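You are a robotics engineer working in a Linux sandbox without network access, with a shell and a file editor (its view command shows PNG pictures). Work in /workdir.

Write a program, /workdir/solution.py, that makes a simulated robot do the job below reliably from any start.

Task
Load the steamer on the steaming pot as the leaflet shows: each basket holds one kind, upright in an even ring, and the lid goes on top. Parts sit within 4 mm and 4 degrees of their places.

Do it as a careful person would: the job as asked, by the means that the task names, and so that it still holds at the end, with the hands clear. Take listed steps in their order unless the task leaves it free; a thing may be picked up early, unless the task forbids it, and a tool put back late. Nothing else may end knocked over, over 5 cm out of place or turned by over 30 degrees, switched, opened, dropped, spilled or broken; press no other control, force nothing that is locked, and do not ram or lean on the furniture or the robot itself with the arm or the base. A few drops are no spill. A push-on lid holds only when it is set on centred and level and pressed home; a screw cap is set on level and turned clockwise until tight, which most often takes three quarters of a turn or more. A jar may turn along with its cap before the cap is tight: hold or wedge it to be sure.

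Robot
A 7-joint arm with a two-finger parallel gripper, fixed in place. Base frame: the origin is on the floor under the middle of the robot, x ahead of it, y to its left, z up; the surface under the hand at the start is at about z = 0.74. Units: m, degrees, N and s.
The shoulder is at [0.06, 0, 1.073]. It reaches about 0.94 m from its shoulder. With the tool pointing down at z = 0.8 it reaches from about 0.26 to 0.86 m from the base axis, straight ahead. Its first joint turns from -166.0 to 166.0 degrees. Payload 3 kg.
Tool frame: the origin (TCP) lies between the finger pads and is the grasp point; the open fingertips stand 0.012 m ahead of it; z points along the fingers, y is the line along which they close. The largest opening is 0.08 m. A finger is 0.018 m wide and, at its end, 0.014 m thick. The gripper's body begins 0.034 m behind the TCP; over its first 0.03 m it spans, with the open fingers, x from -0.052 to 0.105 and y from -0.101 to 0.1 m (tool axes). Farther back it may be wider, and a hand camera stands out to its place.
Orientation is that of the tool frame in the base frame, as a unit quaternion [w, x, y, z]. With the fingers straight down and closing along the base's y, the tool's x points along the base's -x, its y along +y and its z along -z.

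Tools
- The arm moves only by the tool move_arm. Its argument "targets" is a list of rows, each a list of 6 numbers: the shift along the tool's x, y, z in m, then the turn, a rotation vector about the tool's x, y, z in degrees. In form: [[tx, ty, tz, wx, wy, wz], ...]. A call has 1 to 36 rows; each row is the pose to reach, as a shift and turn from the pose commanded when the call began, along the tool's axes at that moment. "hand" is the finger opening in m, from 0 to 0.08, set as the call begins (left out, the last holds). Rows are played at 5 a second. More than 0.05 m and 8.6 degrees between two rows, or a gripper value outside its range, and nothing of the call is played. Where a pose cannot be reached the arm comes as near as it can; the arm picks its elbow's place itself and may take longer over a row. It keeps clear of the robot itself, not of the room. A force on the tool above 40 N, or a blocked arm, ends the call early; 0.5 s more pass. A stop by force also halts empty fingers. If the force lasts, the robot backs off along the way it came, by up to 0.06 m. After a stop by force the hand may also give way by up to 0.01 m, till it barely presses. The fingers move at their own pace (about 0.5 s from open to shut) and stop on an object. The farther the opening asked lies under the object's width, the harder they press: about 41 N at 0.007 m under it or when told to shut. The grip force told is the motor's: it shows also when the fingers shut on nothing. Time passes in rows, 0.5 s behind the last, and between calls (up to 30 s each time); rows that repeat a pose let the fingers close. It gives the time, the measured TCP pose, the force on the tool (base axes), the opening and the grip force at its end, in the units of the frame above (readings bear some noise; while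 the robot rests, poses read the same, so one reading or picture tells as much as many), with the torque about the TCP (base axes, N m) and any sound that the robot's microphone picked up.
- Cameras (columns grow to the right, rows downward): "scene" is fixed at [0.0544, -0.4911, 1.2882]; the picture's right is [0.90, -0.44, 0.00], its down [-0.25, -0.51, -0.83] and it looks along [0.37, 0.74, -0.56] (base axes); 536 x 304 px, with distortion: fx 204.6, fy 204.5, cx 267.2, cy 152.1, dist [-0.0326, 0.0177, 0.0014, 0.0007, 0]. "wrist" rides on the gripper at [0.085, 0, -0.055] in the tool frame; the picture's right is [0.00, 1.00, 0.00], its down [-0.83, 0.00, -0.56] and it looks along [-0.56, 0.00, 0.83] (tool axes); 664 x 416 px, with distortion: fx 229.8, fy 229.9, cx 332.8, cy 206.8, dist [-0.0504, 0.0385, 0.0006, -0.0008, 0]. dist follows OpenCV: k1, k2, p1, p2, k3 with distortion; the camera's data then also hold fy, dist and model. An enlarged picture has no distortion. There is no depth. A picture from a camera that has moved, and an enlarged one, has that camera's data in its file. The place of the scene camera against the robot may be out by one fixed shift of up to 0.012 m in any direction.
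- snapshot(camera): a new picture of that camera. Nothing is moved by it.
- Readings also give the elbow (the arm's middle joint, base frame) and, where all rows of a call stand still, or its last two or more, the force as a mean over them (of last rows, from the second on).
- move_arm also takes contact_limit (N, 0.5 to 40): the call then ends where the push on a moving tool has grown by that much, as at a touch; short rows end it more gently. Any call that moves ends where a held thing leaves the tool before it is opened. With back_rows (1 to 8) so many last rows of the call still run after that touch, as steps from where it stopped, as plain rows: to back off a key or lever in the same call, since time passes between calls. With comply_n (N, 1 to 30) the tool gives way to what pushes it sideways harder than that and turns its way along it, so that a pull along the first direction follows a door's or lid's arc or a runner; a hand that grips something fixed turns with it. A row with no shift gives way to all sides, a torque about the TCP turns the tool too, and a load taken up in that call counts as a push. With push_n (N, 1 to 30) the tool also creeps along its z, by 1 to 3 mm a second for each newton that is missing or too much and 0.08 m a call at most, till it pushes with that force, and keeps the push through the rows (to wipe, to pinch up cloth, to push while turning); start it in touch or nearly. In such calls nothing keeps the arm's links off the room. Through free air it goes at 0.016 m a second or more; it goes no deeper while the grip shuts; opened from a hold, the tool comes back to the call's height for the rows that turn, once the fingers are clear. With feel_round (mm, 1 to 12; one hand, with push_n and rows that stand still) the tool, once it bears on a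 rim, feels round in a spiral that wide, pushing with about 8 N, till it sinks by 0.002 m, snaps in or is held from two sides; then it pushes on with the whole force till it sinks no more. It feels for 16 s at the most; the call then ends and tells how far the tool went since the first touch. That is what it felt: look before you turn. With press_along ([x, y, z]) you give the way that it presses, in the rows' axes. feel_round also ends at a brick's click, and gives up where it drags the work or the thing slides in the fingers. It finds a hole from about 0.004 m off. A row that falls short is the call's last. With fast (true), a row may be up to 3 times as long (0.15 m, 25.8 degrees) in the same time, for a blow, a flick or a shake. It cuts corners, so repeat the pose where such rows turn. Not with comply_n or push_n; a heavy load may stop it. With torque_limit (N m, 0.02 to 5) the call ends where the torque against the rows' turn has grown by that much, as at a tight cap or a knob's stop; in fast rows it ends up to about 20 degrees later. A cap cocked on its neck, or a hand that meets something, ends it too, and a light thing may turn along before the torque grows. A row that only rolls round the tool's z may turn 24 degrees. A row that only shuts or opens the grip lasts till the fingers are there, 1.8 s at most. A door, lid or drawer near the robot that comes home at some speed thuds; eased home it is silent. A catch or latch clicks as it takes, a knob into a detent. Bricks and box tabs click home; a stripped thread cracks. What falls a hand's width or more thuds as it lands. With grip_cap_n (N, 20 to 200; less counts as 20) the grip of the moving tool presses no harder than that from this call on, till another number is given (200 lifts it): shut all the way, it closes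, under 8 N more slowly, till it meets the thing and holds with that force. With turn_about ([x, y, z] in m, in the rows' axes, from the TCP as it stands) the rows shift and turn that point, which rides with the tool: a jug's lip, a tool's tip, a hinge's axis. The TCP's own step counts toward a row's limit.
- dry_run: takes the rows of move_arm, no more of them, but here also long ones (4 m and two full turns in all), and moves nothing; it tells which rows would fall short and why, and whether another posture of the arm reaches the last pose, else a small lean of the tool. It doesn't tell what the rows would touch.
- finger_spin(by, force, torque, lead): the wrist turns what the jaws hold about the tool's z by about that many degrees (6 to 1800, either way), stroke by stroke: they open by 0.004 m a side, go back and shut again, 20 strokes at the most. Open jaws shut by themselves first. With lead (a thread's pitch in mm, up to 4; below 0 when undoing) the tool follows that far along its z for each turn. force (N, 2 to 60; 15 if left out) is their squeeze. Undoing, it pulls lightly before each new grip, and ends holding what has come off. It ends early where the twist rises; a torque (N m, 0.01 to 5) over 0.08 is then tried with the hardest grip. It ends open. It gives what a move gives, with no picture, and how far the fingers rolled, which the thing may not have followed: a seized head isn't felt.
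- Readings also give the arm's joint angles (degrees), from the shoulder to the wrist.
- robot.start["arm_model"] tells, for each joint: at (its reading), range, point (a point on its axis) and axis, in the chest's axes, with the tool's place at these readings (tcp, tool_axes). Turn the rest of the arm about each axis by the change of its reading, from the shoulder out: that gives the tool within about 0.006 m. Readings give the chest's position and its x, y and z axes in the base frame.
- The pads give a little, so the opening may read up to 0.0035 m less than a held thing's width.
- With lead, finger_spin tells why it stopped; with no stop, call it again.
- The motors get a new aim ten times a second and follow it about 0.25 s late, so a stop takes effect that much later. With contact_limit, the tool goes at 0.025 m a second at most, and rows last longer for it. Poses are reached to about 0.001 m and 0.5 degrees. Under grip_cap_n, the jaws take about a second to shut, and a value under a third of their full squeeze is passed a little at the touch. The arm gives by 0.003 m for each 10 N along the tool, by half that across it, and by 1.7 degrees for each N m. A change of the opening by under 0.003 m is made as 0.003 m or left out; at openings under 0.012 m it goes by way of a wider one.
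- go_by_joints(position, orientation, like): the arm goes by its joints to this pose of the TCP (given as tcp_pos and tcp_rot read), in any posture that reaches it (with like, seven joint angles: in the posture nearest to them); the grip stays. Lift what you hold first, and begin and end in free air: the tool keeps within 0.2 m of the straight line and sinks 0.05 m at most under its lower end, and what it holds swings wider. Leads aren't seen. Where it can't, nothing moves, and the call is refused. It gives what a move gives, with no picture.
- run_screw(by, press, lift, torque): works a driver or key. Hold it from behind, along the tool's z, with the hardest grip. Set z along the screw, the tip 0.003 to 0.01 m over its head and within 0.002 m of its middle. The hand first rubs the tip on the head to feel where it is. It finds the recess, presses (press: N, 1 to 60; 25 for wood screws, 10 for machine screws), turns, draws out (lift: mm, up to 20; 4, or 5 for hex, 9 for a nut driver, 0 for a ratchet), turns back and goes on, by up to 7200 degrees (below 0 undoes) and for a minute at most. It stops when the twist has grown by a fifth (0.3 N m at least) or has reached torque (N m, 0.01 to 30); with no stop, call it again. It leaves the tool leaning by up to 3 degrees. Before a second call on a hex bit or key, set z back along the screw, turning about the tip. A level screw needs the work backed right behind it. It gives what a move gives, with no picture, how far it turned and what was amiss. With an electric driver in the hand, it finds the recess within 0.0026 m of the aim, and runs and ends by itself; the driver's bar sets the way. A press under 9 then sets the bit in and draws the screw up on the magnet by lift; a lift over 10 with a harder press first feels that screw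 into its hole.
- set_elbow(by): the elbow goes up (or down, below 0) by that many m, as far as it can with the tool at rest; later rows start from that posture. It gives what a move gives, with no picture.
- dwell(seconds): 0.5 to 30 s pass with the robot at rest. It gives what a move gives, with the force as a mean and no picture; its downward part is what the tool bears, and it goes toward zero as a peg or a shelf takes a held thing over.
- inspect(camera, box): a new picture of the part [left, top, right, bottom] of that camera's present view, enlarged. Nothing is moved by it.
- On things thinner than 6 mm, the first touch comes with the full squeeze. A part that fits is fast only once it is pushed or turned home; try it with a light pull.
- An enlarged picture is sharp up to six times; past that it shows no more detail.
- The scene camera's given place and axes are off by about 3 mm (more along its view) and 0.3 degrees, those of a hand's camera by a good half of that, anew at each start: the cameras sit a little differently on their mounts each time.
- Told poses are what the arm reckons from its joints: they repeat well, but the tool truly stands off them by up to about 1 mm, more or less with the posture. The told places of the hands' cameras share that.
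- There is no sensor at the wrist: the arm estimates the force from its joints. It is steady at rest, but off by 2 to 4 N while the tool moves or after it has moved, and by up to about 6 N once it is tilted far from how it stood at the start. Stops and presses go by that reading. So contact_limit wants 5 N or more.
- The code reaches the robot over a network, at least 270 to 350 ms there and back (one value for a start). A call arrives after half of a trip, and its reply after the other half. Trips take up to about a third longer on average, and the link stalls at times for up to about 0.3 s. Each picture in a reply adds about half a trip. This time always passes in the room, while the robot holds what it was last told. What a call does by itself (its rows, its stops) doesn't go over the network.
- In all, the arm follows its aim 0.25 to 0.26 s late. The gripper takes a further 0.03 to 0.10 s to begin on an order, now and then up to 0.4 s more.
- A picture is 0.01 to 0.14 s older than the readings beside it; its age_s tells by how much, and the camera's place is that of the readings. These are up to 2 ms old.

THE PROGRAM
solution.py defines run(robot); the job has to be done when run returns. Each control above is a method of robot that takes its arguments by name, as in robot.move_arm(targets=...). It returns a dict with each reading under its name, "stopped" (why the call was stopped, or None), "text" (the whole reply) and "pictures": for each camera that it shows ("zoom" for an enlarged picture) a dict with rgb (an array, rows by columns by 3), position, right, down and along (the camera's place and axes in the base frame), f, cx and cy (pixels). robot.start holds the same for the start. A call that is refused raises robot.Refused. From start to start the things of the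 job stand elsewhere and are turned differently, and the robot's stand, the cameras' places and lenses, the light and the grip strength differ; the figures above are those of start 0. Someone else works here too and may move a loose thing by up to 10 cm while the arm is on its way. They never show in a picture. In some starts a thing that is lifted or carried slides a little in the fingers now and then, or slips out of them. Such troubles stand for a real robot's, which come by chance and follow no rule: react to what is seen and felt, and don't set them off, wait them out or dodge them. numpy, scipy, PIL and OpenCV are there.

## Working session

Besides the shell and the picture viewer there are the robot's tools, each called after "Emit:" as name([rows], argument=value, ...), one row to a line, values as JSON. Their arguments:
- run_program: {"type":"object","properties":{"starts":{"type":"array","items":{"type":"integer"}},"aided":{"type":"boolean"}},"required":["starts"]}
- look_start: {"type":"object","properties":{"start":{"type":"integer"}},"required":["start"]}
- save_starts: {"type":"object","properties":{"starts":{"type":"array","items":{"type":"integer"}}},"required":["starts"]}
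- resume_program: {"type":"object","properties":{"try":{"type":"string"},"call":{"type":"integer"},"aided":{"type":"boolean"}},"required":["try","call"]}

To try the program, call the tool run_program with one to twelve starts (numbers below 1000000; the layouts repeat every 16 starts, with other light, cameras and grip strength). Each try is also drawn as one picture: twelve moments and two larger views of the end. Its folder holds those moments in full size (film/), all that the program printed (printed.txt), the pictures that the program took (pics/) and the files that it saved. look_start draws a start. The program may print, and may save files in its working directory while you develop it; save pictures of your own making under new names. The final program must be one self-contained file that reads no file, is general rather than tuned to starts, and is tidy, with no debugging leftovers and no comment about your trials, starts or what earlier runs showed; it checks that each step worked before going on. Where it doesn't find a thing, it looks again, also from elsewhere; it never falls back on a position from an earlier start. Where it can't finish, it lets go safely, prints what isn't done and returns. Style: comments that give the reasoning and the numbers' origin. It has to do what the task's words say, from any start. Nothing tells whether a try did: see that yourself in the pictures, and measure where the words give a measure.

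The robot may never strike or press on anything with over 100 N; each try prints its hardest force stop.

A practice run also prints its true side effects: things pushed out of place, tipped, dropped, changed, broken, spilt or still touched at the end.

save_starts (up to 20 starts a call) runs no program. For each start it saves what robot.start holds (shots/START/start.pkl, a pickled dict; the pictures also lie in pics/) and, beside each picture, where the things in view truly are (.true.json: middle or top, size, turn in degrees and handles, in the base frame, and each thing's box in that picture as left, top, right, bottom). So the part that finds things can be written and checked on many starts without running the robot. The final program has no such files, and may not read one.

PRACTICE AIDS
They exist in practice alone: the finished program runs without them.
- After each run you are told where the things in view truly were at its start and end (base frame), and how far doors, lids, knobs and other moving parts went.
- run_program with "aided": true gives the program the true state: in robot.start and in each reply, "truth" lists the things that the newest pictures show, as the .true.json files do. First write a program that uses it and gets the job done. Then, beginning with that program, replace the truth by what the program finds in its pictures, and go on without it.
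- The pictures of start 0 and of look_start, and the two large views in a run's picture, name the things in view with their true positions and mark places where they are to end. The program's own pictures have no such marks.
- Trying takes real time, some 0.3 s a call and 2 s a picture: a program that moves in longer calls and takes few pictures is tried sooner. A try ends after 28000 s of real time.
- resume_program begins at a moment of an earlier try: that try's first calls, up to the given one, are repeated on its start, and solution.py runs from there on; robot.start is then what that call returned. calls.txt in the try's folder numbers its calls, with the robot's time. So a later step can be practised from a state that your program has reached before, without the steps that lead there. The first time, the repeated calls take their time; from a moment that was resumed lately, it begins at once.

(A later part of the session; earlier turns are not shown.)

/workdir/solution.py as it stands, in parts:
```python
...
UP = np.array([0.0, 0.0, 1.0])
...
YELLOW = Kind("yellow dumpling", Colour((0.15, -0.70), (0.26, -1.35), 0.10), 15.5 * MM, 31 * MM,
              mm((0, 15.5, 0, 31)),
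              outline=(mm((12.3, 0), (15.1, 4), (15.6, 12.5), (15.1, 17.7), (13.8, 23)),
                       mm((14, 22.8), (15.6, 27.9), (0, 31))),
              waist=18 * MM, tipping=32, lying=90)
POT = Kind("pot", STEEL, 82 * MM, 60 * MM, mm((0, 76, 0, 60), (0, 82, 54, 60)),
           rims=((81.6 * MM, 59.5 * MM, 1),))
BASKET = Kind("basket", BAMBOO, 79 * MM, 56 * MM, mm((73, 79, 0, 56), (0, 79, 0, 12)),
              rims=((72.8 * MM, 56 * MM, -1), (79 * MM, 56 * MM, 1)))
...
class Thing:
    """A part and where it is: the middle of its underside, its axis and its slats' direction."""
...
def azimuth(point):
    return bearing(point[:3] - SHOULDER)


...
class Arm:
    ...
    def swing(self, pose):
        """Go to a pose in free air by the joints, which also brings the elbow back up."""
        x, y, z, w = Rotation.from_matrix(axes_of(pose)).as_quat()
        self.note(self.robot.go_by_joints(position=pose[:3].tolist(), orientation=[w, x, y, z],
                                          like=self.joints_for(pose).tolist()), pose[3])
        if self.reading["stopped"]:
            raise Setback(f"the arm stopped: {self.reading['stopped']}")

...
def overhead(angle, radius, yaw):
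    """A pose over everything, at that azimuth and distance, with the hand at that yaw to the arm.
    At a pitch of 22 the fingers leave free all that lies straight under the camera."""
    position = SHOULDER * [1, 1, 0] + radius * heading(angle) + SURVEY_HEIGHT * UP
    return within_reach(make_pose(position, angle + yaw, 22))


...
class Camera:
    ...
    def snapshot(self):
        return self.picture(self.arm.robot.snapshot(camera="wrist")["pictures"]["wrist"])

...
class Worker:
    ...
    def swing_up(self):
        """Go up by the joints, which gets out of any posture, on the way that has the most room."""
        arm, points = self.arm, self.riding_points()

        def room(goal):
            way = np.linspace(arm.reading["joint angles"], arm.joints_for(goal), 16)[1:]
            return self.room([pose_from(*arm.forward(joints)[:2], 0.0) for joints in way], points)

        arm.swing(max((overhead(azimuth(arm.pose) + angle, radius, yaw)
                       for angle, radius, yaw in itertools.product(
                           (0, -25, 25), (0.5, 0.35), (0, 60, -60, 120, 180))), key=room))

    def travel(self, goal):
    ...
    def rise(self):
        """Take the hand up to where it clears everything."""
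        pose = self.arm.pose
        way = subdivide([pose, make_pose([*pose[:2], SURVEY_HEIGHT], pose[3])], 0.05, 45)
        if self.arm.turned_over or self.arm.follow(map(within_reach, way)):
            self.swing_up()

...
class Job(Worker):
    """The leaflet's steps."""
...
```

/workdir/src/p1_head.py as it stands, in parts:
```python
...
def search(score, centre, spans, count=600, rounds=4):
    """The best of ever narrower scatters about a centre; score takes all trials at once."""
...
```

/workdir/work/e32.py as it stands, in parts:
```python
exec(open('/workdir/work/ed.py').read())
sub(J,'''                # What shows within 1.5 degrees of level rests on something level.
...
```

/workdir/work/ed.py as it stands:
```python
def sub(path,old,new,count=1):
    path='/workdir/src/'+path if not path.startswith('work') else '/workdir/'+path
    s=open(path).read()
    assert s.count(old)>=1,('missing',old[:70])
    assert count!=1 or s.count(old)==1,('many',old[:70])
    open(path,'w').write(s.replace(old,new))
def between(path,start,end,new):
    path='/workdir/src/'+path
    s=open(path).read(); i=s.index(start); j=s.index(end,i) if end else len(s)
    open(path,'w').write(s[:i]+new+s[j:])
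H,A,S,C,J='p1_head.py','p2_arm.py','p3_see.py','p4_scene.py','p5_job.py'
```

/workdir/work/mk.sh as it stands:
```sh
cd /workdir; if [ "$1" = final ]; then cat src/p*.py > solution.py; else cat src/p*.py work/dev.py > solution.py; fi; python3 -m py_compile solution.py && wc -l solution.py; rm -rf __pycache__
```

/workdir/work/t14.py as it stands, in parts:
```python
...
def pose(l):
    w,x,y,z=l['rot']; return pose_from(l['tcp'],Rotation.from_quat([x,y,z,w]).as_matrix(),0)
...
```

```bash
cd /workdir && python3 - <<'EOF'
exec(open('/workdir/work/ed.py').read())
sub(J,'''        arm.swing(max((overhead(azimuth(arm.pose) + angle, radius, yaw)
                       for angle, radius, yaw in itertools.product(
                           (0, -25, 25), (0.5, 0.35), (0, 60, -60, 120, 180))), key=room))
''','''        goals = [overhead(azimuth(arm.pose) + angle, radius, yaw) for angle in (0, -25, 25)
                 for radius in (0.5, 0.35) for yaw in (0, 60, -60, 120, 180)]
        arm.swing(max(goals, key=room) if self.scene.clutter else goals[0])
''')
EOF
grep -n "class Clutter" -A22 src/p4_scene.py | head -40
cat > work/x7.py <<'EOF'


def run(robot):
    robot.start['pictures']=robot.snapshot(camera='wrist')['pictures']
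    job=Job(robot); arm=job.arm; s=job.scene
    class Far:
        def distance(s,p): return np.ones(p.shape[:-1])
        def excess(s,p): return np.ones(p.shape)
    s.clutter=s.leaflet=s.slate=Far()
    s.stack=[Thing(POT,np.array([.465,.346,.74]),UP,-42)]+[Thing(BASKET,np.array([.465,.346,.792+i*.048]),UP) for i in range(3)]
    s.loose=[Thing(YELLOW,np.array([.419,.124,.74]),UP)]
    print('before',arm.pose.round(3),arm.reading['joint angles'],arm.turned_over)
    t=arm.reading['time']; job.rise()
    print('after',arm.pose.round(3),arm.reading['joint angles'],arm.reading['time']-t,arm.reading['stopped'])
EOF
cat src/p*.py work/x7.py > solution.py; python3 -m py_compile solution.py; rm -rf __pycache__
```

```text
142:class Clutter:
143-    """Things of unknown shape: at each height, a map of the level distance to the nearest."""
144-    heights: np.ndarray
145-    gaps: np.ndarray
146-
147-    def distance(self, points):
148-        cells = np.rint((points - MAP_CORNER)[..., :2] / CELL).astype(int)
149-        rows, columns = np.moveaxis(cells.clip(0, np.subtract(MAP.shape[:2], 1)), -1, 0)
150-        over = np.maximum(points[..., 2:] - self.heights, 0)
151-        return np.sqrt((self.gaps[rows, columns] ** 2 + over ** 2).min(axis=-1)) - 5 * MM
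152-
153-
154-class Survey:
155-    """Finds things in a sweep of pictures from above, by laying each picture onto level maps."""
156-
157-    def __init__(self, pictures, height):
158-        self.height = height
159-        self.pictures = [picture for picture in pictures if len(table_pixels(picture)) > 8000]
160-        if not self.pictures:
161-            raise Setback("the table is not in the pictures")
162-        for picture in self.pictures:
163-            picture.colours[..., 0] += TABLE_SHADE - np.median(table_pixels(picture)[:, 0])
164-        views = self.views(0.0)
```

Emit:
resume_program(try="025_start59", call=629, aided=true)

```text
start 59: the program ran to its end; ended at 1165 s after 2 calls; force stops 0; side effects: none; picture: runs/034_start59/film.png
truly, at the start (base frame, m): steaming pot middle [0.465, 0.346, 0.77], turned -42.0 degrees; bamboo basket middle [0.369, 0.533, 0.768], turned -47.0 degrees; white bun middle [0.787, 0.053, 0.756], turned -165.0 degrees; white bun middle [0.687, 0.116, 0.766], turned -88.0 degrees; white bun middle [0.568, 0.13, 0.766], turned -9.0 degrees; white bun middle [0.655, 0.038, 0.766], turned -8.0 degrees; bamboo basket middle [0.29, 0.743, 0.768], turned 69.0 degrees; round green dumpling middle [0.823, 0.315, 0.754], turned -84.0 degrees; round green dumpling middle [0.343, 0.235, 0.754], turned 103.0 degrees; round green dumpling middle [0.81, 0.126, 0.759], turned 179.0 degrees; round green dumpling middle [0.679, 0.253, 0.764], turned 145.0 degrees; bamboo basket middle [0.231, 0.414, 0.768], turned 42.0 degrees; open yellow dumpling middle [0.75, 0.299, 0.755], turned -56.0 degrees; open yellow dumpling middle [0.708, -0.051, 0.755], turned 179.0 degrees; open yellow dumpling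 middle [0.396, 0.182, 0.755], turned 5.0 degrees; open yellow dumpling middle [0.536, -0.006, 0.755], turned 131.0 degrees
truly, at the end (base frame, m): steaming pot middle [0.465, 0.346, 0.77], turned -42.0 degrees; bamboo basket middle [0.465, 0.345, 0.82], turned -42.0 degrees; bamboo basket middle [0.465, 0.346, 0.916], turned 138.0 degrees; bamboo basket middle [0.465, 0.346, 0.868], turned -41.0 degrees; open yellow dumpling middle [0.481, 0.383, 0.915], turned 51.0 degrees; open yellow dumpling middle [0.429, 0.325, 0.915], turned -58.0 degrees; open yellow dumpling middle [0.419, 0.124, 0.755], turned 12.0 degrees; open yellow dumpling middle [0.433, 0.373, 0.915], turned -178.0 degrees; open yellow dumpling middle [0.505, 0.341, 0.915], turned 10.0 degrees; bamboo lid middle [0.112, 0.579, 0.769], turned -32.0 degrees
before [ 0.393  0.107  0.824 27.546 -0.752 -0.302] [62.1, 30.4, -55.2, 137.9, -130.4, -32.9, 119.2] True
after [ 4.36000e-01 -4.70000e-02  1.12000e+00  1.72834e+02  2.19320e+01
 -2.21000e-01] [-8.3, -45.1, 1.1, 158.3, 1.5, 44.8, -181.2] 8.699999999999818 None
```

```bash
cd /workdir && sh work/mk.sh
```

```text
2196 solution.py
```

Emit:
run_program(starts=[51,53,57,59,10,60,61,62,63,64,65,66], aided=true)

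```text
start 51: the program ran to its end; ended at 1754 s after 1001 calls; force stops 0; side effects: none; picture: runs/035_start51/film.png
truly, at the start (base frame, m): steaming pot middle [0.432, 0.476, 0.77], turned -45.0 degrees; bamboo basket middle [0.33, 0.65, 0.768], turned -43.0 degrees; white bun middle [0.596, 0.404, 0.766], turned -51.0 degrees; white bun middle [0.618, 0.198, 0.766], turned 75.0 degrees; white bun middle [0.707, 0.164, 0.761], turned -65.0 degrees; white bun middle [0.701, 0.08, 0.756], turned -48.0 degrees; bamboo basket middle [0.225, 0.848, 0.768], turned 102.0 degrees; round green dumpling middle [0.843, 0.226, 0.754], turned -165.0 degrees; round green dumpling middle [0.503, 0.346, 0.764], turned -89.0 degrees; round green dumpling middle [0.433, 0.274, 0.764], turned -79.0 degrees; round green dumpling middle [0.765, 0.459, 0.754], turned -162.0 degrees; bamboo basket middle [0.187, 0.518, 0.768], turned 36.0 degrees; open yellow dumpling middle [0.687, 0.324, 0.765], turned -103.0 degrees; open yellow dumpling middle [0.704, 0.261, 0.765], turned 2.0 degrees; open yellow dumpling middle [0.632, 0.029, 0.755], turned 153.0 degrees; open yellow dumpling middle [0.471, 0.123, 0.755], turned -61.0 degrees
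truly, at the end (base frame, m): steaming pot middle [0.432, 0.476, 0.77], turned -45.0 degrees; bamboo basket middle [0.433, 0.476, 0.82], turned -45.0 degrees; bamboo basket middle [0.433, 0.476, 0.916], turned 135.0 degrees; bamboo basket middle [0.433, 0.476, 0.868], turned 135.0 degrees; bamboo lid middle [0.433, 0.475, 0.965], turned 144.0 degrees; leaflet middle [0.611, 0.72, 0.873], turned -47.0 degrees
At the ring of 5 yellow dumplings: the yellow dumpling slipped out of the fingers; looking again.
The steamer is loaded.
real 1399

start 53: the program ran to its end; ended at 2144 s after 1249 calls; force stops 0; side effects: none; picture: runs/035_start53/film.png
truly, at the start (base frame, m): steaming pot middle [0.351, 0.384, 0.77], turned -48.0 degrees; bamboo basket middle [0.246, 0.588, 0.768], turned -46.0 degrees; white bun middle [0.693, 0.331, 0.756], turned 91.0 degrees; white bun middle [0.656, 0.175, 0.766], turned 163.0 degrees; white bun middle [0.606, 0.226, 0.766], turned 119.0 degrees; white bun middle [0.268, 0.218, 0.756], turned -159.0 degrees; bamboo basket middle [0.133, 0.809, 0.768], turned 26.0 degrees; round green dumpling middle [0.364, 0.206, 0.764], turned -64.0 degrees; round green dumpling middle [0.193, 0.32, 0.754], turned 27.0 degrees; round green dumpling middle [0.472, 0.097, 0.764], turned 18.0 degrees; round green dumpling middle [0.482, 0.264, 0.764], turned -140.0 degrees; bamboo basket middle [0.127, 0.445, 0.768], turned 41.0 degrees; open yellow dumpling middle [0.592, 0.319, 0.765], turned -173.0 degrees; open yellow dumpling middle [0.758, 0.17, 0.755], turned 115.0 degrees; open yellow dumpling middle [0.473, 0.376, 0.755], turned -130.0 degrees; open yellow dumpling middle [0.411, 0.038, 0.755], turned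 -158.0 degrees
truly, at the end (base frame, m): steaming pot middle [0.351, 0.384, 0.77], turned -48.0 degrees; bamboo basket middle [0.351, 0.385, 0.82], turned -48.0 degrees; bamboo basket middle [0.351, 0.384, 0.916], turned -49.0 degrees; bamboo basket middle [0.351, 0.385, 0.868], turned -49.0 degrees; bamboo lid middle [0.351, 0.384, 0.965], turned -61.0 degrees; leaflet middle [0.536, 0.627, 0.873], turned -44.0 degrees
At basket 1: the green dumpling is not where it was; looking again.
At basket 1: the basket slipped out of the fingers; looking again.
At the ring of 4 green dumplings: there is no clear way for the hand; looking again.
At the ring of 4 green dumplings: there is no clear way for the hand; looking again.
The steamer is loaded.
real 1674

start 57: the program ran to its end; ended at 1680 s after 984 calls; force stops 0; side effects: none; picture: runs/035_start57/film.png
truly, at the start (base frame, m): steaming pot middle [0.389, 0.431, 0.77], turned -45.0 degrees; bamboo basket middle [0.293, 0.612, 0.768], turned -45.0 degrees; white bun middle [0.765, 0.332, 0.756], turned 53.0 degrees; white bun middle [0.604, 0.323, 0.766], turned -76.0 degrees; white bun middle [0.492, 0.083, 0.761], turned 31.0 degrees; white bun middle [0.329, 0.206, 0.756], turned 124.0 degrees; bamboo basket middle [0.159, 0.766, 0.768], turned -4.0 degrees; round green dumpling middle [0.42, 0.299, 0.759], turned 28.0 degrees; round green dumpling middle [0.521, 0.442, 0.753], turned 11.0 degrees; round green dumpling middle [0.801, 0.212, 0.754], turned -140.0 degrees; round green dumpling middle [0.208, 0.339, 0.754], turned -48.0 degrees; bamboo basket middle [0.159, 0.477, 0.768], turned 35.0 degrees; open yellow dumpling middle [0.573, 0.074, 0.765], turned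 143.0 degrees; open yellow dumpling middle [0.568, 0.268, 0.765], turned 87.0 degrees; open yellow dumpling middle [0.398, 0.236, 0.765], turned -171.0 degrees; open yellow dumpling middle [0.472, 0.152, 0.765], turned 162.0 degrees
truly, at the end (base frame, m): steaming pot middle [0.389, 0.431, 0.77], turned -45.0 degrees; bamboo basket middle [0.389, 0.432, 0.82], turned -45.0 degrees; bamboo basket middle [0.388, 0.432, 0.916], turned -46.0 degrees; bamboo basket middle [0.389, 0.431, 0.868], turned -45.0 degrees; bamboo lid middle [0.389, 0.431, 0.965], turned -38.0 degrees; leaflet middle [0.632, 0.588, 0.873], turned -40.0 degrees
At basket 1: the yellow dumpling is not where it was; looking again.
At the lid: the lid slipped out of the fingers; looking again.
The steamer is loaded.
real 1323

start 59: the program ran to its end; ended at 1463 s after 874 calls; force stops 0; side effects: none; picture: runs/035_start59/film.png
truly, at the start (base frame, m): steaming pot middle [0.465, 0.346, 0.77], turned -42.0 degrees; bamboo basket middle [0.369, 0.533, 0.768], turned -47.0 degrees; white bun middle [0.787, 0.053, 0.756], turned -165.0 degrees; white bun middle [0.687, 0.116, 0.766], turned -88.0 degrees; white bun middle [0.568, 0.13, 0.766], turned -9.0 degrees; white bun middle [0.655, 0.038, 0.766], turned -8.0 degrees; bamboo basket middle [0.29, 0.743, 0.768], turned 69.0 degrees; round green dumpling middle [0.823, 0.315, 0.754], turned -84.0 degrees; round green dumpling middle [0.343, 0.235, 0.754], turned 103.0 degrees; round green dumpling middle [0.81, 0.126, 0.759], turned 179.0 degrees; round green dumpling middle [0.679, 0.253, 0.764], turned 145.0 degrees; bamboo basket middle [0.231, 0.414, 0.768], turned 42.0 degrees; open yellow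 dumpling middle [0.75, 0.299, 0.755], turned -56.0 degrees; open yellow dumpling middle [0.708, -0.051, 0.755], turned 179.0 degrees; open yellow dumpling middle [0.396, 0.182, 0.755], turned 5.0 degrees; open yellow dumpling middle [0.536, -0.006, 0.755], turned 131.0 degrees
truly, at the end (base frame, m): steaming pot middle [0.465, 0.346, 0.77], turned -42.0 degrees; bamboo basket middle [0.465, 0.345, 0.82], turned -42.0 degrees; bamboo basket middle [0.466, 0.346, 0.916], turned 138.0 degrees; bamboo basket middle [0.465, 0.345, 0.868], turned -42.0 degrees; bamboo lid middle [0.466, 0.347, 0.965], turned -35.0 degrees; leaflet middle [0.657, 0.573, 0.873], turned -39.0 degrees
At basket 3: the basket slipped out of the fingers; looking again.
At the lid: the lid slipped out of the fingers; looking again.
The steamer is loaded.
real 1149

start 10: the program ran to its end; ended at 1310 s after 727 calls; force stops 0; side effects: none; picture: runs/035_start10/film.png
truly, at the start (base frame, m): steaming pot middle [0.456, 0.479, 0.77], turned -45.0 degrees; bamboo basket middle [0.329, 0.647, 0.768], turned -45.0 degrees; white bun middle [0.607, 0.304, 0.766], turned 24.0 degrees; white bun middle [0.505, 0.181, 0.766], turned 64.0 degrees; white bun middle [0.386, 0.176, 0.756], turned -12.0 degrees; white bun middle [0.459, 0.118, 0.756], turned -160.0 degrees; bamboo basket middle [0.241, 0.843, 0.768], turned 117.0 degrees; round green dumpling middle [0.785, 0.474, 0.754], turned -43.0 degrees; round green dumpling middle [0.408, 0.241, 0.76], turned 171.0 degrees; round green dumpling middle [0.548, 0.069, 0.754], turned 29.0 degrees; round green dumpling middle [0.301, 0.318, 0.754], turned 66.0 degrees; bamboo basket middle [0.198, 0.51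, 0.768], turned 33.0 degrees; open yellow dumpling middle [0.794, 0.22, 0.755], turned -133.0 degrees; open yellow dumpling middle [0.671, 0.204, 0.765], turned 152.0 degrees; open yellow dumpling middle [0.332, 0.377, 0.755], turned 130.0 degrees; open yellow dumpling middle [0.741, 0.132, 0.755], turned 82.0 degrees
truly, at the end (base frame, m): steaming pot middle [0.456, 0.479, 0.77], turned -45.0 degrees; bamboo basket middle [0.456, 0.48, 0.82], turned -45.0 degrees; bamboo basket middle [0.456, 0.479, 0.916], turned 135.0 degrees; bamboo basket middle [0.457, 0.48, 0.868], turned -44.0 degrees; bamboo lid middle [0.457, 0.479, 0.965], turned -48.0 degrees; leaflet middle [0.592, 0.689, 0.873], turned -47.0 degrees
The steamer is loaded.
real 1058

start 60: the program ran to its end; ended at 1615 s after 972 calls; force stops 0; side effects: none; picture: runs/035_start60/film.png
truly, at the start (base frame, m): steaming pot middle [0.439, 0.474, 0.77], turned -41.0 degrees; bamboo basket middle [0.338, 0.641, 0.768], turned -40.0 degrees; white bun middle [0.468, 0.135, 0.756], turned 29.0 degrees; white bun middle [0.549, 0.395, 0.766], turned 16.0 degrees; white bun middle [0.623, 0.08, 0.761], turned -118.0 degrees; white bun middle [0.76, 0.452, 0.756], turned -7.0 degrees; bamboo basket middle [0.235, 0.838, 0.768], turned 47.0 degrees; round green dumpling middle [0.631, 0.199, 0.764], turned -91.0 degrees; round green dumpling middle [0.53, 0.105, 0.759], turned 133.0 degrees; round green dumpling middle [0.478, 0.308, 0.764], turned 151.0 degrees; round green dumpling middle [0.36, 0.24, 0.754], turned 142.0 degrees; bamboo basket middle [0.194, 0.513, 0.768], turned 35.0 degrees; open yellow dumpling middle [0.759, 0.279, 0.765], turned -67.0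 degrees; open yellow dumpling middle [0.439, 0.264, 0.765], turned 36.0 degrees; open yellow dumpling middle [0.713, 0.109, 0.755], turned 41.0 degrees; open yellow dumpling middle [0.663, 0.375, 0.765], turned -138.0 degrees
truly, at the end (base frame, m): steaming pot middle [0.439, 0.474, 0.77], turned -41.0 degrees; bamboo basket middle [0.439, 0.476, 0.82], turned -41.0 degrees; bamboo basket middle [0.439, 0.474, 0.916], turned -40.0 degrees; bamboo basket middle [0.439, 0.475, 0.868], turned -41.0 degrees; bamboo lid middle [0.439, 0.474, 0.965], turned 101.0 degrees; leaflet middle [0.61, 0.702, 0.873], turned -35.0 degrees; square board middle [0.597, 0.265, 0.745], turned -45.0 degrees
The steamer is loaded.
real 1288

start 61: the program ran to its end; ended at 1513 s after 871 calls; force stops 0; side effects: none; picture: runs/035_start61/film.png
truly, at the start (base frame, m): steaming pot middle [0.357, 0.465, 0.77], turned -45.0 degrees; bamboo basket middle [0.267, 0.639, 0.768], turned -44.0 degrees; white bun middle [0.686, 0.282, 0.766], turned -85.0 degrees; white bun middle [0.537, 0.241, 0.766], turned 130.0 degrees; white bun middle [0.706, 0.433, 0.756], turned 7.0 degrees; white bun middle [0.261, 0.303, 0.756], turned 10.0 degrees; bamboo basket middle [0.149, 0.845, 0.768], turned -19.0 degrees; round green dumpling middle [0.445, 0.352, 0.764], turned 174.0 degrees; round green dumpling middle [0.481, 0.196, 0.764], turned -74.0 degrees; round green dumpling middle [0.712, 0.173, 0.754], turned 50.0 degrees; round green dumpling middle [0.58, 0.365, 0.764], turned 73.0 degrees; bamboo basket middle [0.122, 0.508, 0.768], turned 36.0 degrees; open yellow dumpling middle [0.379, 0.258, 0.765], turned 99.0 degrees; open yellow dumpling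 middle [0.285, 0.228, 0.755], turned -164.0 degrees; open yellow dumpling middle [0.218, 0.386, 0.755], turned 77.0 degrees; open yellow dumpling middle [0.534, 0.321, 0.765], turned 93.0 degrees
truly, at the end (base frame, m): steaming pot middle [0.357, 0.465, 0.77], turned -45.0 degrees; bamboo basket middle [0.357, 0.465, 0.82], turned -46.0 degrees; bamboo basket middle [0.357, 0.465, 0.916], turned -45.0 degrees; bamboo basket middle [0.357, 0.465, 0.868], turned -47.0 degrees; bamboo lid middle [0.357, 0.464, 0.965], turned -47.0 degrees; leaflet middle [0.56, 0.666, 0.873], turned -51.0 degrees
At the ring of 5 yellow dumplings: the yellow dumpling slipped out of the fingers; looking again.
The steamer is loaded.
real 1225

start 62: the program ran to its end; ended at 1486 s after 864 calls; force stops 0; side effects: none; picture: runs/035_start62/film.png
truly, at the start (base frame, m): steaming pot middle [0.457, 0.416, 0.77], turned 136.0 degrees; bamboo basket middle [0.329, 0.576, 0.768], turned -45.0 degrees; white bun middle [0.621, 0.329, 0.766], turned 127.0 degrees; white bun middle [0.704, 0.209, 0.766], turned 8.0 degrees; white bun middle [0.721, 0.347, 0.756], turned 63.0 degrees; white bun middle [0.331, 0.187, 0.756], turned 99.0 degrees; bamboo basket middle [0.264, 0.784, 0.768], turned 133.0 degrees; round green dumpling middle [0.525, 0.003, 0.754], turned 74.0 degrees; round green dumpling middle [0.262, 0.278, 0.754], turned -58.0 degrees; round green dumpling middle [0.474, 0.053, 0.754], turned 131.0 degrees; round green dumpling middle [0.62, 0.039, 0.764], turned -141.0 degrees; bamboo basket middle [0.195, 0.435, 0.768], turned 38.0 degrees; open yellow dumpling middle [0.793, 0.188, 0.765], turned -33.0 degrees; open yellow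 dumpling middle [0.458, 0.147, 0.765], turned -139.0 degrees; open yellow dumpling middle [0.705, 0.009, 0.756], turned 50.0 degrees; open yellow dumpling middle [0.668, 0.273, 0.765], turned 115.0 degrees
truly, at the end (base frame, m): steaming pot middle [0.457, 0.416, 0.77], turned 136.0 degrees; bamboo basket middle [0.457, 0.417, 0.82], turned -45.0 degrees; bamboo basket middle [0.457, 0.417, 0.916], turned 136.0 degrees; bamboo basket middle [0.457, 0.417, 0.868], turned -44.0 degrees; bamboo lid middle [0.457, 0.416, 0.965], turned -37.0 degrees; leaflet middle [0.577, 0.639, 0.873], turned -41.0 degrees
The steamer is loaded.
real 1152

start 63: the program ran to its end; ended at 1515 s after 885 calls; force stops 0; side effects: none; picture: runs/035_start63/film.png
truly, at the start (base frame, m): steaming pot middle [0.494, 0.461, 0.77], turned -42.0 degrees; bamboo basket middle [0.404, 0.644, 0.768], turned -41.0 degrees; white bun middle [0.6, 0.251, 0.766], turned -165.0 degrees; white bun middle [0.668, 0.287, 0.766], turned -166.0 degrees; white bun middle [0.687, 0.025, 0.756], turned 12.0 degrees; white bun middle [0.8, 0.132, 0.756], turned -177.0 degrees; bamboo basket middle [0.294, 0.834, 0.768], turned -132.0 degrees; round green dumpling middle [0.806, 0.345, 0.759], turned -111.0 degrees; round green dumpling middle [0.57, 0.314, 0.764], turned -125.0 degrees; round green dumpling middle [0.609, 0.069, 0.754], turned -47.0 degrees; round green dumpling middle [0.454, 0.238, 0.754], turned 123.0 degrees; bamboo basket middle [0.265, 0.513, 0.768], turned 35.0 degrees; open yellow dumpling middle [0.623, 0.458, 0.755], turned 45.0 degrees; open yellow dumpling middle [0.785, 0.263, 0.765], turned -27.0 degrees; open yellow dumpling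 middle [0.514, 0.166, 0.755], turned 95.0 degrees; open yellow dumpling middle [0.678, 0.161, 0.765], turned 63.0 degrees
truly, at the end (base frame, m): steaming pot middle [0.494, 0.461, 0.77], turned -42.0 degrees; bamboo basket middle [0.494, 0.463, 0.82], turned -42.0 degrees; bamboo basket middle [0.493, 0.461, 0.916], turned -42.0 degrees; bamboo basket middle [0.494, 0.463, 0.868], turned -41.0 degrees; bamboo lid middle [0.493, 0.462, 0.965], turned -135.0 degrees; leaflet middle [0.721, 0.617, 0.873], turned -43.0 degrees; square board middle [0.668, 0.265, 0.745], turned -45.0 degrees
At the ring of 4 white buns: no white bun is to be had; looking again.
The steamer is loaded.
real 1187

start 64: the program ran to its end; ended at 1593 s after 951 calls; force stops 0; side effects: none; picture: runs/035_start64/film.png
truly, at the start (base frame, m): steaming pot middle [0.58, 0.03, 0.77], turned -90.0 degrees; bamboo basket middle [0.65, 0.23, 0.768], turned -93.0 degrees; white bun middle [0.702, -0.085, 0.762], turned -111.0 degrees; white bun middle [0.84, -0.243, 0.756], turned -92.0 degrees; white bun middle [0.637, -0.334, 0.766], turned -18.0 degrees; white bun middle [0.417, 0.045, 0.756], turned 104.0 degrees; bamboo basket middle [0.75, 0.429, 0.768], turned -103.0 degrees; round green dumpling middle [0.611, -0.109, 0.764], turned 98.0 degrees; round green dumpling middle [0.459, -0.152, 0.764], turned -125.0 degrees; round green dumpling middle [0.506, -0.403, 0.754], turned 149.0 degrees; round green dumpling middle [0.374, -0.155, 0.754], turned 163.0 degrees; bamboo basket middle [0.45, 0.225, 0.768], turned -10.0 degrees; open yellow dumpling middle [0.431, -0.349, 0.765], turned 13.0 degrees; open yellow dumpling middle [0.74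, -0.198, 0.756], turned 91.0 degrees; open yellow dumpling middle [0.727, 0.06, 0.755], turned 168.0 degrees; open yellow dumpling middle [0.769, -0.273, 0.755], turned -147.0 degrees
truly, at the end (base frame, m): steaming pot middle [0.58, 0.03, 0.77], turned -90.0 degrees; bamboo basket middle [0.58, 0.031, 0.82], turned -90.0 degrees; bamboo basket middle [0.579, 0.031, 0.916], turned -90.0 degrees; bamboo basket middle [0.579, 0.031, 0.868], turned -91.0 degrees; bamboo lid middle [0.579, 0.031, 0.965], turned -93.0 degrees; leaflet middle [0.888, 0.086, 0.873], turned -95.0 degrees
The steamer is loaded.
real 1262

start 65: the program ran to its end; ended at 1562 s after 925 calls; force stops 0; side effects: none; picture: runs/035_start65/film.png
truly, at the start (base frame, m): steaming pot middle [0.555, 0.018, 0.77], turned -96.0 degrees; bamboo basket middle [0.622, 0.225, 0.768], turned -85.0 degrees; white bun middle [0.493, -0.269, 0.766], turned -13.0 degrees; white bun middle [0.325, -0.076, 0.756], turned 165.0 degrees; white bun middle [0.394, 0.087, 0.756], turned -113.0 degrees; white bun middle [0.711, -0.193, 0.756], turned 14.0 degrees; bamboo basket middle [0.618, 0.438, 0.768], turned -22.0 degrees; round green dumpling middle [0.387, -0.323, 0.764], turned 129.0 degrees; round green dumpling middle [0.4, -0.088, 0.76], turned -12.0 degrees; round green dumpling middle [0.326, -0.143, 0.754], turned -106.0 degrees; round green dumpling middle [0.378, -0.243, 0.764], turned -9.0 degrees; bamboo basket middle [0.397, 0.232, 0.768], turned -9.0 degrees; open yellow dumpling middle [0.348, -0.451, 0.755], turned -154.0 degrees; open yellow dumpling middle [0.478, -0.436, 0.755], turned -162.0 degrees; open yellow dumpling middle [0.554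, -0.262, 0.765], turned 27.0 degrees; open yellow dumpling middle [0.696, -0.274, 0.755], turned -153.0 degrees
truly, at the end (base frame, m): steaming pot middle [0.555, 0.018, 0.77], turned -96.0 degrees; bamboo basket middle [0.555, 0.017, 0.82], turned -95.0 degrees; bamboo basket middle [0.554, 0.019, 0.916], turned -96.0 degrees; bamboo basket middle [0.554, 0.018, 0.868], turned -96.0 degrees; bamboo lid middle [0.555, 0.018, 0.965], turned -86.0 degrees; leaflet middle [0.833, 0.092, 0.873], turned -93.0 degrees
At basket 1: the green dumpling is not where it was; looking again.
The steamer is loaded.
real 1239

start 66: the program ran to its end; ended at 1310 s after 777 calls; force stops 0; side effects: none; picture: runs/035_start66/film.png
truly, at the start (base frame, m): steaming pot middle [0.346, 0.449, 0.77], turned -43.0 degrees; bamboo basket middle [0.253, 0.666, 0.768], turned -48.0 degrees; white bun middle [0.319, 0.217, 0.756], turned -160.0 degrees; white bun middle [0.449, 0.265, 0.766], turned -85.0 degrees; white bun middle [0.506, 0.362, 0.766], turned 23.0 degrees; white bun middle [0.481, 0.193, 0.766], turned -109.0 degrees; bamboo basket middle [0.131, 0.816, 0.768], turned 42.0 degrees; round green dumpling middle [0.633, 0.206, 0.764], turned -104.0 degrees; round green dumpling middle [0.189, 0.358, 0.754], turned 44.0 degrees; round green dumpling middle [0.76, 0.226, 0.754], turned -146.0 degrees; round green dumpling middle [0.528, 0.124, 0.764], turned 60.0 degrees; bamboo basket middle [0.126, 0.517, 0.768], turned 32.0 degrees; open yellow dumpling middle [0.556, 0.424, 0.765], turned -90.0 degrees; open yellow dumpling middle [0.402, 0.326, 0.765], turned -84.0 degrees; open yellow dumpling middle [0.694, 0.302, 0.765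], turned 57.0 degrees; open yellow dumpling middle [0.378, 0.179, 0.755], turned 156.0 degrees
truly, at the end (base frame, m): steaming pot middle [0.346, 0.449, 0.77], turned -43.0 degrees; bamboo basket middle [0.346, 0.448, 0.82], turned -43.0 degrees; bamboo basket middle [0.345, 0.449, 0.916], turned -43.0 degrees; bamboo basket middle [0.348, 0.45, 0.868], turned -45.0 degrees; bamboo lid middle [0.345, 0.449, 0.965], turned -51.0 degrees; leaflet middle [0.57, 0.642, 0.873], turned -47.0 degrees; square board middle [0.534, 0.291, 0.745], turned -47.0 degrees
At basket 1: the basket is not where it was; looking again.
The steamer is loaded.
real 1086
```

```bash
cd /workdir && for d in runs/035_*; do echo "== $d"; grep -h "TRUERING" $d/dev.txt | sed 's/.*TRUERING//' | tr '\n' '|'; echo; grep -h STACKED $d/dev.txt | sed 's/.*STACKED//; s/  */ /g' | tr '\n' '|'; echo; done; python3 - <<'EOF'
import glob,re,collections,numpy as np
D=collections.defaultdict(list)
for f in sorted(glob.glob('/workdir/runs/035_*/dev.txt')):
    kind=None
    for l in open(f):
        m=re.search(r'measure (\w+)',l)
        if m: kind=m.group(1)
        m=re.search(r'took .* Fs (.*?) +mid',l)
        if m and '/' in m.group(1):
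            R=[tuple(map(float,x.split('/'))) for x in m.group(1).split()]
            D[kind].append((len(R),R[-1][0],R[-1][1],f[18:25],m.group(1)))
for k,v in D.items():
    a=np.array([x[:3] for x in v]); print(k,len(v),'rungs',np.bincount(a[:,0].astype(int)),'gap pct',np.percentile(a[:,1],[0,10,50,90,100]).round(1),'F',np.percentile(a[:,2],[0,10,50,90,100]).round(2))
    for x in sorted(v,key=lambda x:-x[0])[:3]: print('   ',x[3],x[4])
EOF
```

```text
== runs/035_start10
 w 4 pot 1.4/t0 1.0/t0 2.2/t0 1.0/t0| g 4 pot 0.0/t0 1.0/t0 2.0/t0 0.0/t0| y 4 pot 0.8/t0 0.0/t0 0.8/t0 0.8/t0|
 [-0.3 0.3 51.3] turn 0.2| [ 0.2 0.4 99.2] turn 0.5| [ 0.8 -0.4 147.1] turn -0.3| [ 1.2 -0.3 193.8] turn 0.0|
== runs/035_start51
 w 4 pot 1.0/t0 0.0/t0 1.0/t0 1.0/t0| g 4 pot 0.0/t0 1.0/t0 0.0/t0 1.4/t0| y 4 pot 0.6/t0 0.6/t0 0.7/t0 1.6/t0|
 [ 0.6 0.7 51.7] turn 0.2| [ 0.8 0. 99.6] turn -0.4| [ 0.7 0.7 147.7] turn 0.0| [ 0.7 -0.3 194.4] turn 0.0|
== runs/035_start53
 w 4 pot 2.1/t0 2.1/t0 2.1/t0 1.0/t0| g 4 pot 0.2/t0 0.9/t0 0.2/t0 0.2/t0| y 4 pot 0.7/t0 1.5/t0 1.2/t0 0.7/t0|
 [-0.2 1.1 52.2] turn 0.3| [-0.3 -0.1 99.5] turn 0.2| [ -0.2 0.4 147.5] turn -0.3| [ -0. 0.3 194.8] turn 0.0|
== runs/035_start57
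 w 4 pot 0.0/t0 2.2/t0 1.0/t0 1.0/t0| g 4 pot 0.0/t0 0.0/t0 0.0/t0 0.0/t0| y 4 pot 1.7/t0 2.0/t0 0.6/t0 1.6/t0|
 [ 0.3 0.2 51.6] turn 0.3| [ 0.1 -0.5 99.5] turn -0.0| [ -0.4 0.3 147.3] turn -1.1| [ -0.4 -0.6 194. ] turn 0.0|
== runs/035_start59
 w 4 pot 1.6/t0 0.9/t0 1.0/t0 1.1/t0| g 4 pot 1.3/t0 0.2/t0 1.3/t0 1.0/t0| y 4 pot 1.3/t0 2.5/t0 2.1/t0 2.6/t0|
 [-0.5 -0.9 51.7] turn -0.6| [ -0.2 -0.7 100. ] turn 0.1| [ 0.9 -0.1 147.9] turn 0.0| [ 0.4 1.1 194.6] turn 0.0|
== runs/035_start60
 w 4 pot 1.9/t0 1.2/t0 0.2/t0 2.3/t0| g 4 pot 1.1/t0 1.1/t0 0.2/t0 1.2/t0| y 4 pot 2.0/t0 0.2/t0 1.2/t0 0.9/t0|
 [-0. 0.3 51.5] turn -0.9| [-0. 0.2 99.6] turn -0.3| [ -0.3 -0.5 147.5] turn 0.8| [ -0.4 -0.2 194.1] turn 0.0|
== runs/035_start61
 w 4 pot 1.0/t0 1.0/t0 2.2/t0 2.0/t0| g 4 pot 1.0/t0 1.4/t0 2.2/t0 1.0/t0| y 4 pot 1.6/t0 1.0/t0 0.8/t0 1.5/t0|
 [-0.1 0.9 51.7] turn -0.6| [-0.6 0.6 99.9] turn 0.3| [ 0.4 0.8 147.7] turn 0.2| [ 0.8 0.4 194.2] turn 0.0|
== runs/035_start62
 w 4 pot 1.2/t0 0.7/t0 1.2/t0 1.0/t0| g 4 pot 2.1/t0 2.4/t0 0.7/t0 1.6/t0| y 4 pot 2.1/t0 1.6/t0 0.9/t0 1.2/t0|
 [ 0.1 0.5 51.5] turn -0.8| [ 0.1 0.5 99.5] turn 0.1| [ 0.5 0.7 147.9] turn -0.4| [ 0.6 -0.2 194. ] turn 0.0|
== runs/035_start63
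 w 4 pot 1.9/t0 2.1/t0 1.5/t0 2.9/t0| g 4 pot 1.1/t0 1.9/t0 1.5/t0 2.1/t0| y 4 pot 0.8/t0 1.8/t0 1.2/t0 0.7/t0|
 [-0.1 1.1 51.9] turn 0.3| [ 0.2 0.9 99.7] turn 0.8| [ -0.6 -0.2 147.5] turn 0.4| [ -0.6 -0. 194.6] turn 0.0|
== runs/035_start64
 w 4 pot 1.0/t0 1.0/t0 0.0/t0 1.0/t0| g 4 pot 1.0/t0 2.2/t0 2.2/t0 2.0/t0| y 4 pot 1.3/t0 1.2/t0 1.5/t0 1.1/t0|
 [-0. 0.4 51.7] turn -0.2| [-0.6 0.6 99.7] turn -1.0| [ -0.9 0.5 147.8] turn 0.1| [ -0.6 0.1 194.2] turn 0.0|
== runs/035_start65
 w 4 pot 1.2/t0 1.2/t0 1.7/t0 1.2/t0| g 4 pot 1.5/t0 2.6/t0 3.0/t0 1.7/t0| y 4 pot 1.6/t0 1.4/t0 1.5/t0 1.3/t0|
 [-0.8 -0.8 52.4] turn 0.9| [-0.8 0.8 99.9] turn 0.2| [ -1.2 0.9 147.8] turn 0.2| [ -0.2 0.6 194.8] turn 0.0|
== runs/035_start66
 w 4 pot 1.4/t0 1.1/t0 1.8/t0 1.4/t0| g 4 pot 1.1/t0 2.1/t0 0.4/t0 1.8/t0| y 4 pot 1.2/t0 0.0/t0 0.7/t0 1.1/t0|
 [ 0.4 -0.9 51.7] turn 0.6| [ 0.3 -0.3 99.7] turn -0.6| [ -0.4 0.2 147.6] turn 0.3| [ -0.8 0.1 194.7] turn 0.0|
white 59 rungs [ 0  1 17 27 12  2] gap pct [37.2 38.  39.1 40.3 40.8] F [0.62 0.7  1.4  1.8  2.2 ]
    start59 41.2/0.30 42.0/0.45 40.3/0.45 40.3/0.42 39.8/0.90
    start62 41.0/0.08 40.1/0.35 39.9/0.30 39.1/0.57 37.6/2.07
    start51 41.4/0.08 39.9/0.30 39.1/0.55 37.2/2.20
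green 69 rungs [ 0  3 20 31 15] gap pct [33.2 34.2 35.  36.6 37.5] F [0.6  0.67 1.32 1.81 2.33]
    start10 37.0/0.10 36.1/0.35 35.3/0.82 34.7/1.27
    start51 37.0/0.08 35.9/0.30 35.7/0.33 35.1/0.65
    start51 37.2/0.05 36.1/0.12 35.5/0.58 33.6/1.75
yellow 90 rungs [ 0 18 37 27  7  1] gap pct [25.8 27.5 28.6 30.1 30.7] F [0.62 0.73 1.73 2.25 3.03]
    start62 30.1/0.47 30.1/0.18 28.6/0.08 28.6/0.05 25.8/2.92
    start51 30.9/0.55 30.2/0.05 29.2/0.05 27.5/1.68
    start59 30.5/0.08 29.7/0.52 29.1/0.53 28.6/1.00
```

```bash
cd /workdir && grep -n -B5 -A3 "no clear way" runs/035_start53/dev.txt | cut -c1-260; echo; grep -n -B4 "slipped" runs/035_start51/dev.txt runs/035_start61/dev.txt | cut -c1-280; echo; grep -n -B6 "to be had" runs/035_start63/dev.txt | cut -c1-220
```

```text
145-1305.7 c770 p181  held: mid [-0.1 -0.   2.7] axis [ -0.1  -0.1 -57.3] green  [310.1 387.6 916.4] tilt 0.4 turn 61.1 ag 0.97 F 1.4  | err [-0.   0.6 -1.1] true tilt 0 yaw 79.0
146-1314.3 c774 p181  let go [310.1 386.8 868.4 176.8   0.    0. ] green  [309.6 386.1 852.1] tilt 0.2 turn 61.3  | err [-0.3  0.  -0.4] true tilt 0 yaw 79.0
147-1322.8 c779 p183 measure basket [351.  384.8 839.5] tilt 0.0 turn -48.2 ag 0.89  | err [ 1.   0.8 -0.5] true tilt 0 yaw -48.0
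148-1322.8 c779 p183 RING [ 0.8  0.6 -0.6] t0 [ 0.   0.7 -1.1] t0 [ 0.8  0.2 -0.5] t0
149-1335.0 c784 p185 measure green  [238.8 262.2 739.8] tilt 0.0 turn 0.0 ag 1.00  | err [ 0.8  0.2 -0.7] true tilt 0 yaw 26.0
150:1338.0 c785 p185 SETBACK there is no clear way for the hand ag 1.00
151-1389.3 c817 p199 SURVEY h 739.7 mount [-0.1  1.6 -0.3 -1.6 -0.3 -0.9] pot [351.  384.9 739.7] tilt 0.0 turn -48.4  | err [ 0.   0.9 -0.3] true tilt 0 yaw -48.0 
152-   l(-48,560)0.90 b(128,816)0.80 g(240,264)0.78 y(568,136)0.98 y(552,316)0.81 y(412,40)0.70 y(488,-20)0.64 y(756,168)0.59 59349
153-1409.9 c821 p201 measure basket [350.8 384.8 839.6] tilt 0.0 turn -48.2 ag 0.95  | err [ 0.8  0.8 -0.4] true tilt 0 yaw -48.0
154-1409.9 c821 p201 RING [ 0.8  0.3 -0.6] t0 [ 1.2 -0.1  0.8] t0 [-0.1  0.5 -0.4] t0
155:1409.9 c821 p201 SETBACK there is no clear way for the hand ag 0.92
156-1459.2 c853 p215 SURVEY h 739.7 mount [-0.1  1.6 -0.3 -1.6 -0.3 -0.9] pot [351.  384.9 739.7] tilt 0.0 turn -48.4  | err [ 0.   0.9 -0.3] true tilt 0 yaw -48.0 
157-   l(-48,560)0.90 b(136,816)0.66 g(240,268)0.80 y(568,140)0.98 y(556,316)0.78 y(412,40)0.67 y(488,-20)0.66 y(760,172)0.64 43341
158-1480.8 c858 p217 measure basket [350.6 384.7 839.2] tilt 0.0 turn -48.2 ag 0.94  | err [ 0.6  0.7 -0.8] true tilt 0 yaw -48.0

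runs/035_start51/dev.txt-159-1293.1 c744 p163  confirm yellow ag 0.97
runs/035_start51/dev.txt-160-1297.1 c746 p164  confirm yellow ag 0.97
runs/035_start51/dev.txt-161-1307.8 c753 p164  took [703.3 260.  773.1 -51.6   0.    0. ] open 45 gap 30.7 F 0.7 Fs 30.7/0.62  mid [-0.6  0.   9.8] J [34.5, 43.0, -14.7, 91.9, 13.9, 46.9, 65.5]
runs/035_start51/dev.txt-162-1307.8 c754 p164 SOUND "[0.1971, 0.1249, 1.342]\njoints allow a turn about the tool's z of: [120.0, -250.0]\nchest position: [0.0001, -0.0001, 1.0729]\nchest axes: [[1.0, 0.0, 0.0], [0.0, 1.0, 0.0], [0.0, 0.0, 1.0]]\nheard: thud"
runs/035_start51/dev.txt:163:1317.1 c757 p165 SETBACK the yellow dumpling slipped out of the fingers ag 0.97
--
runs/035_start61/dev.txt-156-1117.3 c646 p157 RING [-0.5  0.1  1.1] t0 [-0.3  0.8  1.2] t0
runs/035_start61/dev.txt-157-1128.0 c650 p159 measure yellow [285.  228.2 740.4] tilt 0.1 turn 0.0 ag 0.97  | err [-0.   0.2  0.9] true tilt 0 yaw -164.0
runs/035_start61/dev.txt-158-1131.7 c653 p160  confirm yellow ag 0.96
runs/035_start61/dev.txt-159-1135.7 c655 p161  confirm yellow ag 0.99
runs/035_start61/dev.txt:160:1155.4 c670 p162 SETBACK the yellow dumpling slipped out of the fingers ag 0.99

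52- 448.7 c265 p66 measure basket [493.1 463.4 790.5] tilt 0.0 turn -41.9 ag 0.94  | err [-0.9  0.4 -1.5] true tilt 0 yaw -42.0
53- 448.7 c265 p66 RING [ 0.3 -0.2  0.9] t0 [ 1.1 -0.6  1.2] t0 [-0.2  0.3  0.6] t0
54- 457.7 c269 p68  fit_lying ag 0.03 white  [600. 252. 750.] tilt 0.0 turn 0.0
55- 457.7 c269 p68 SETBACK the white bun is not where it was ag 0.03
56- 468.7 c274 p70 measure basket [264.3 512.6 738.4] tilt 0.0 turn 0.0 ag 0.96  | err [-0.7 -0.4 -1.6] true tilt 0 yaw 35.0
57- 479.4 c279 p72 measure basket [293.5 833.7 738.6] tilt 0.0 turn 0.0 ag 0.97  | err [-0.5 -0.3 -1.4] true tilt 0 yaw -132.0
58: 479.4 c279 p72 SETBACK no white bun is to be had ag 0.97
```

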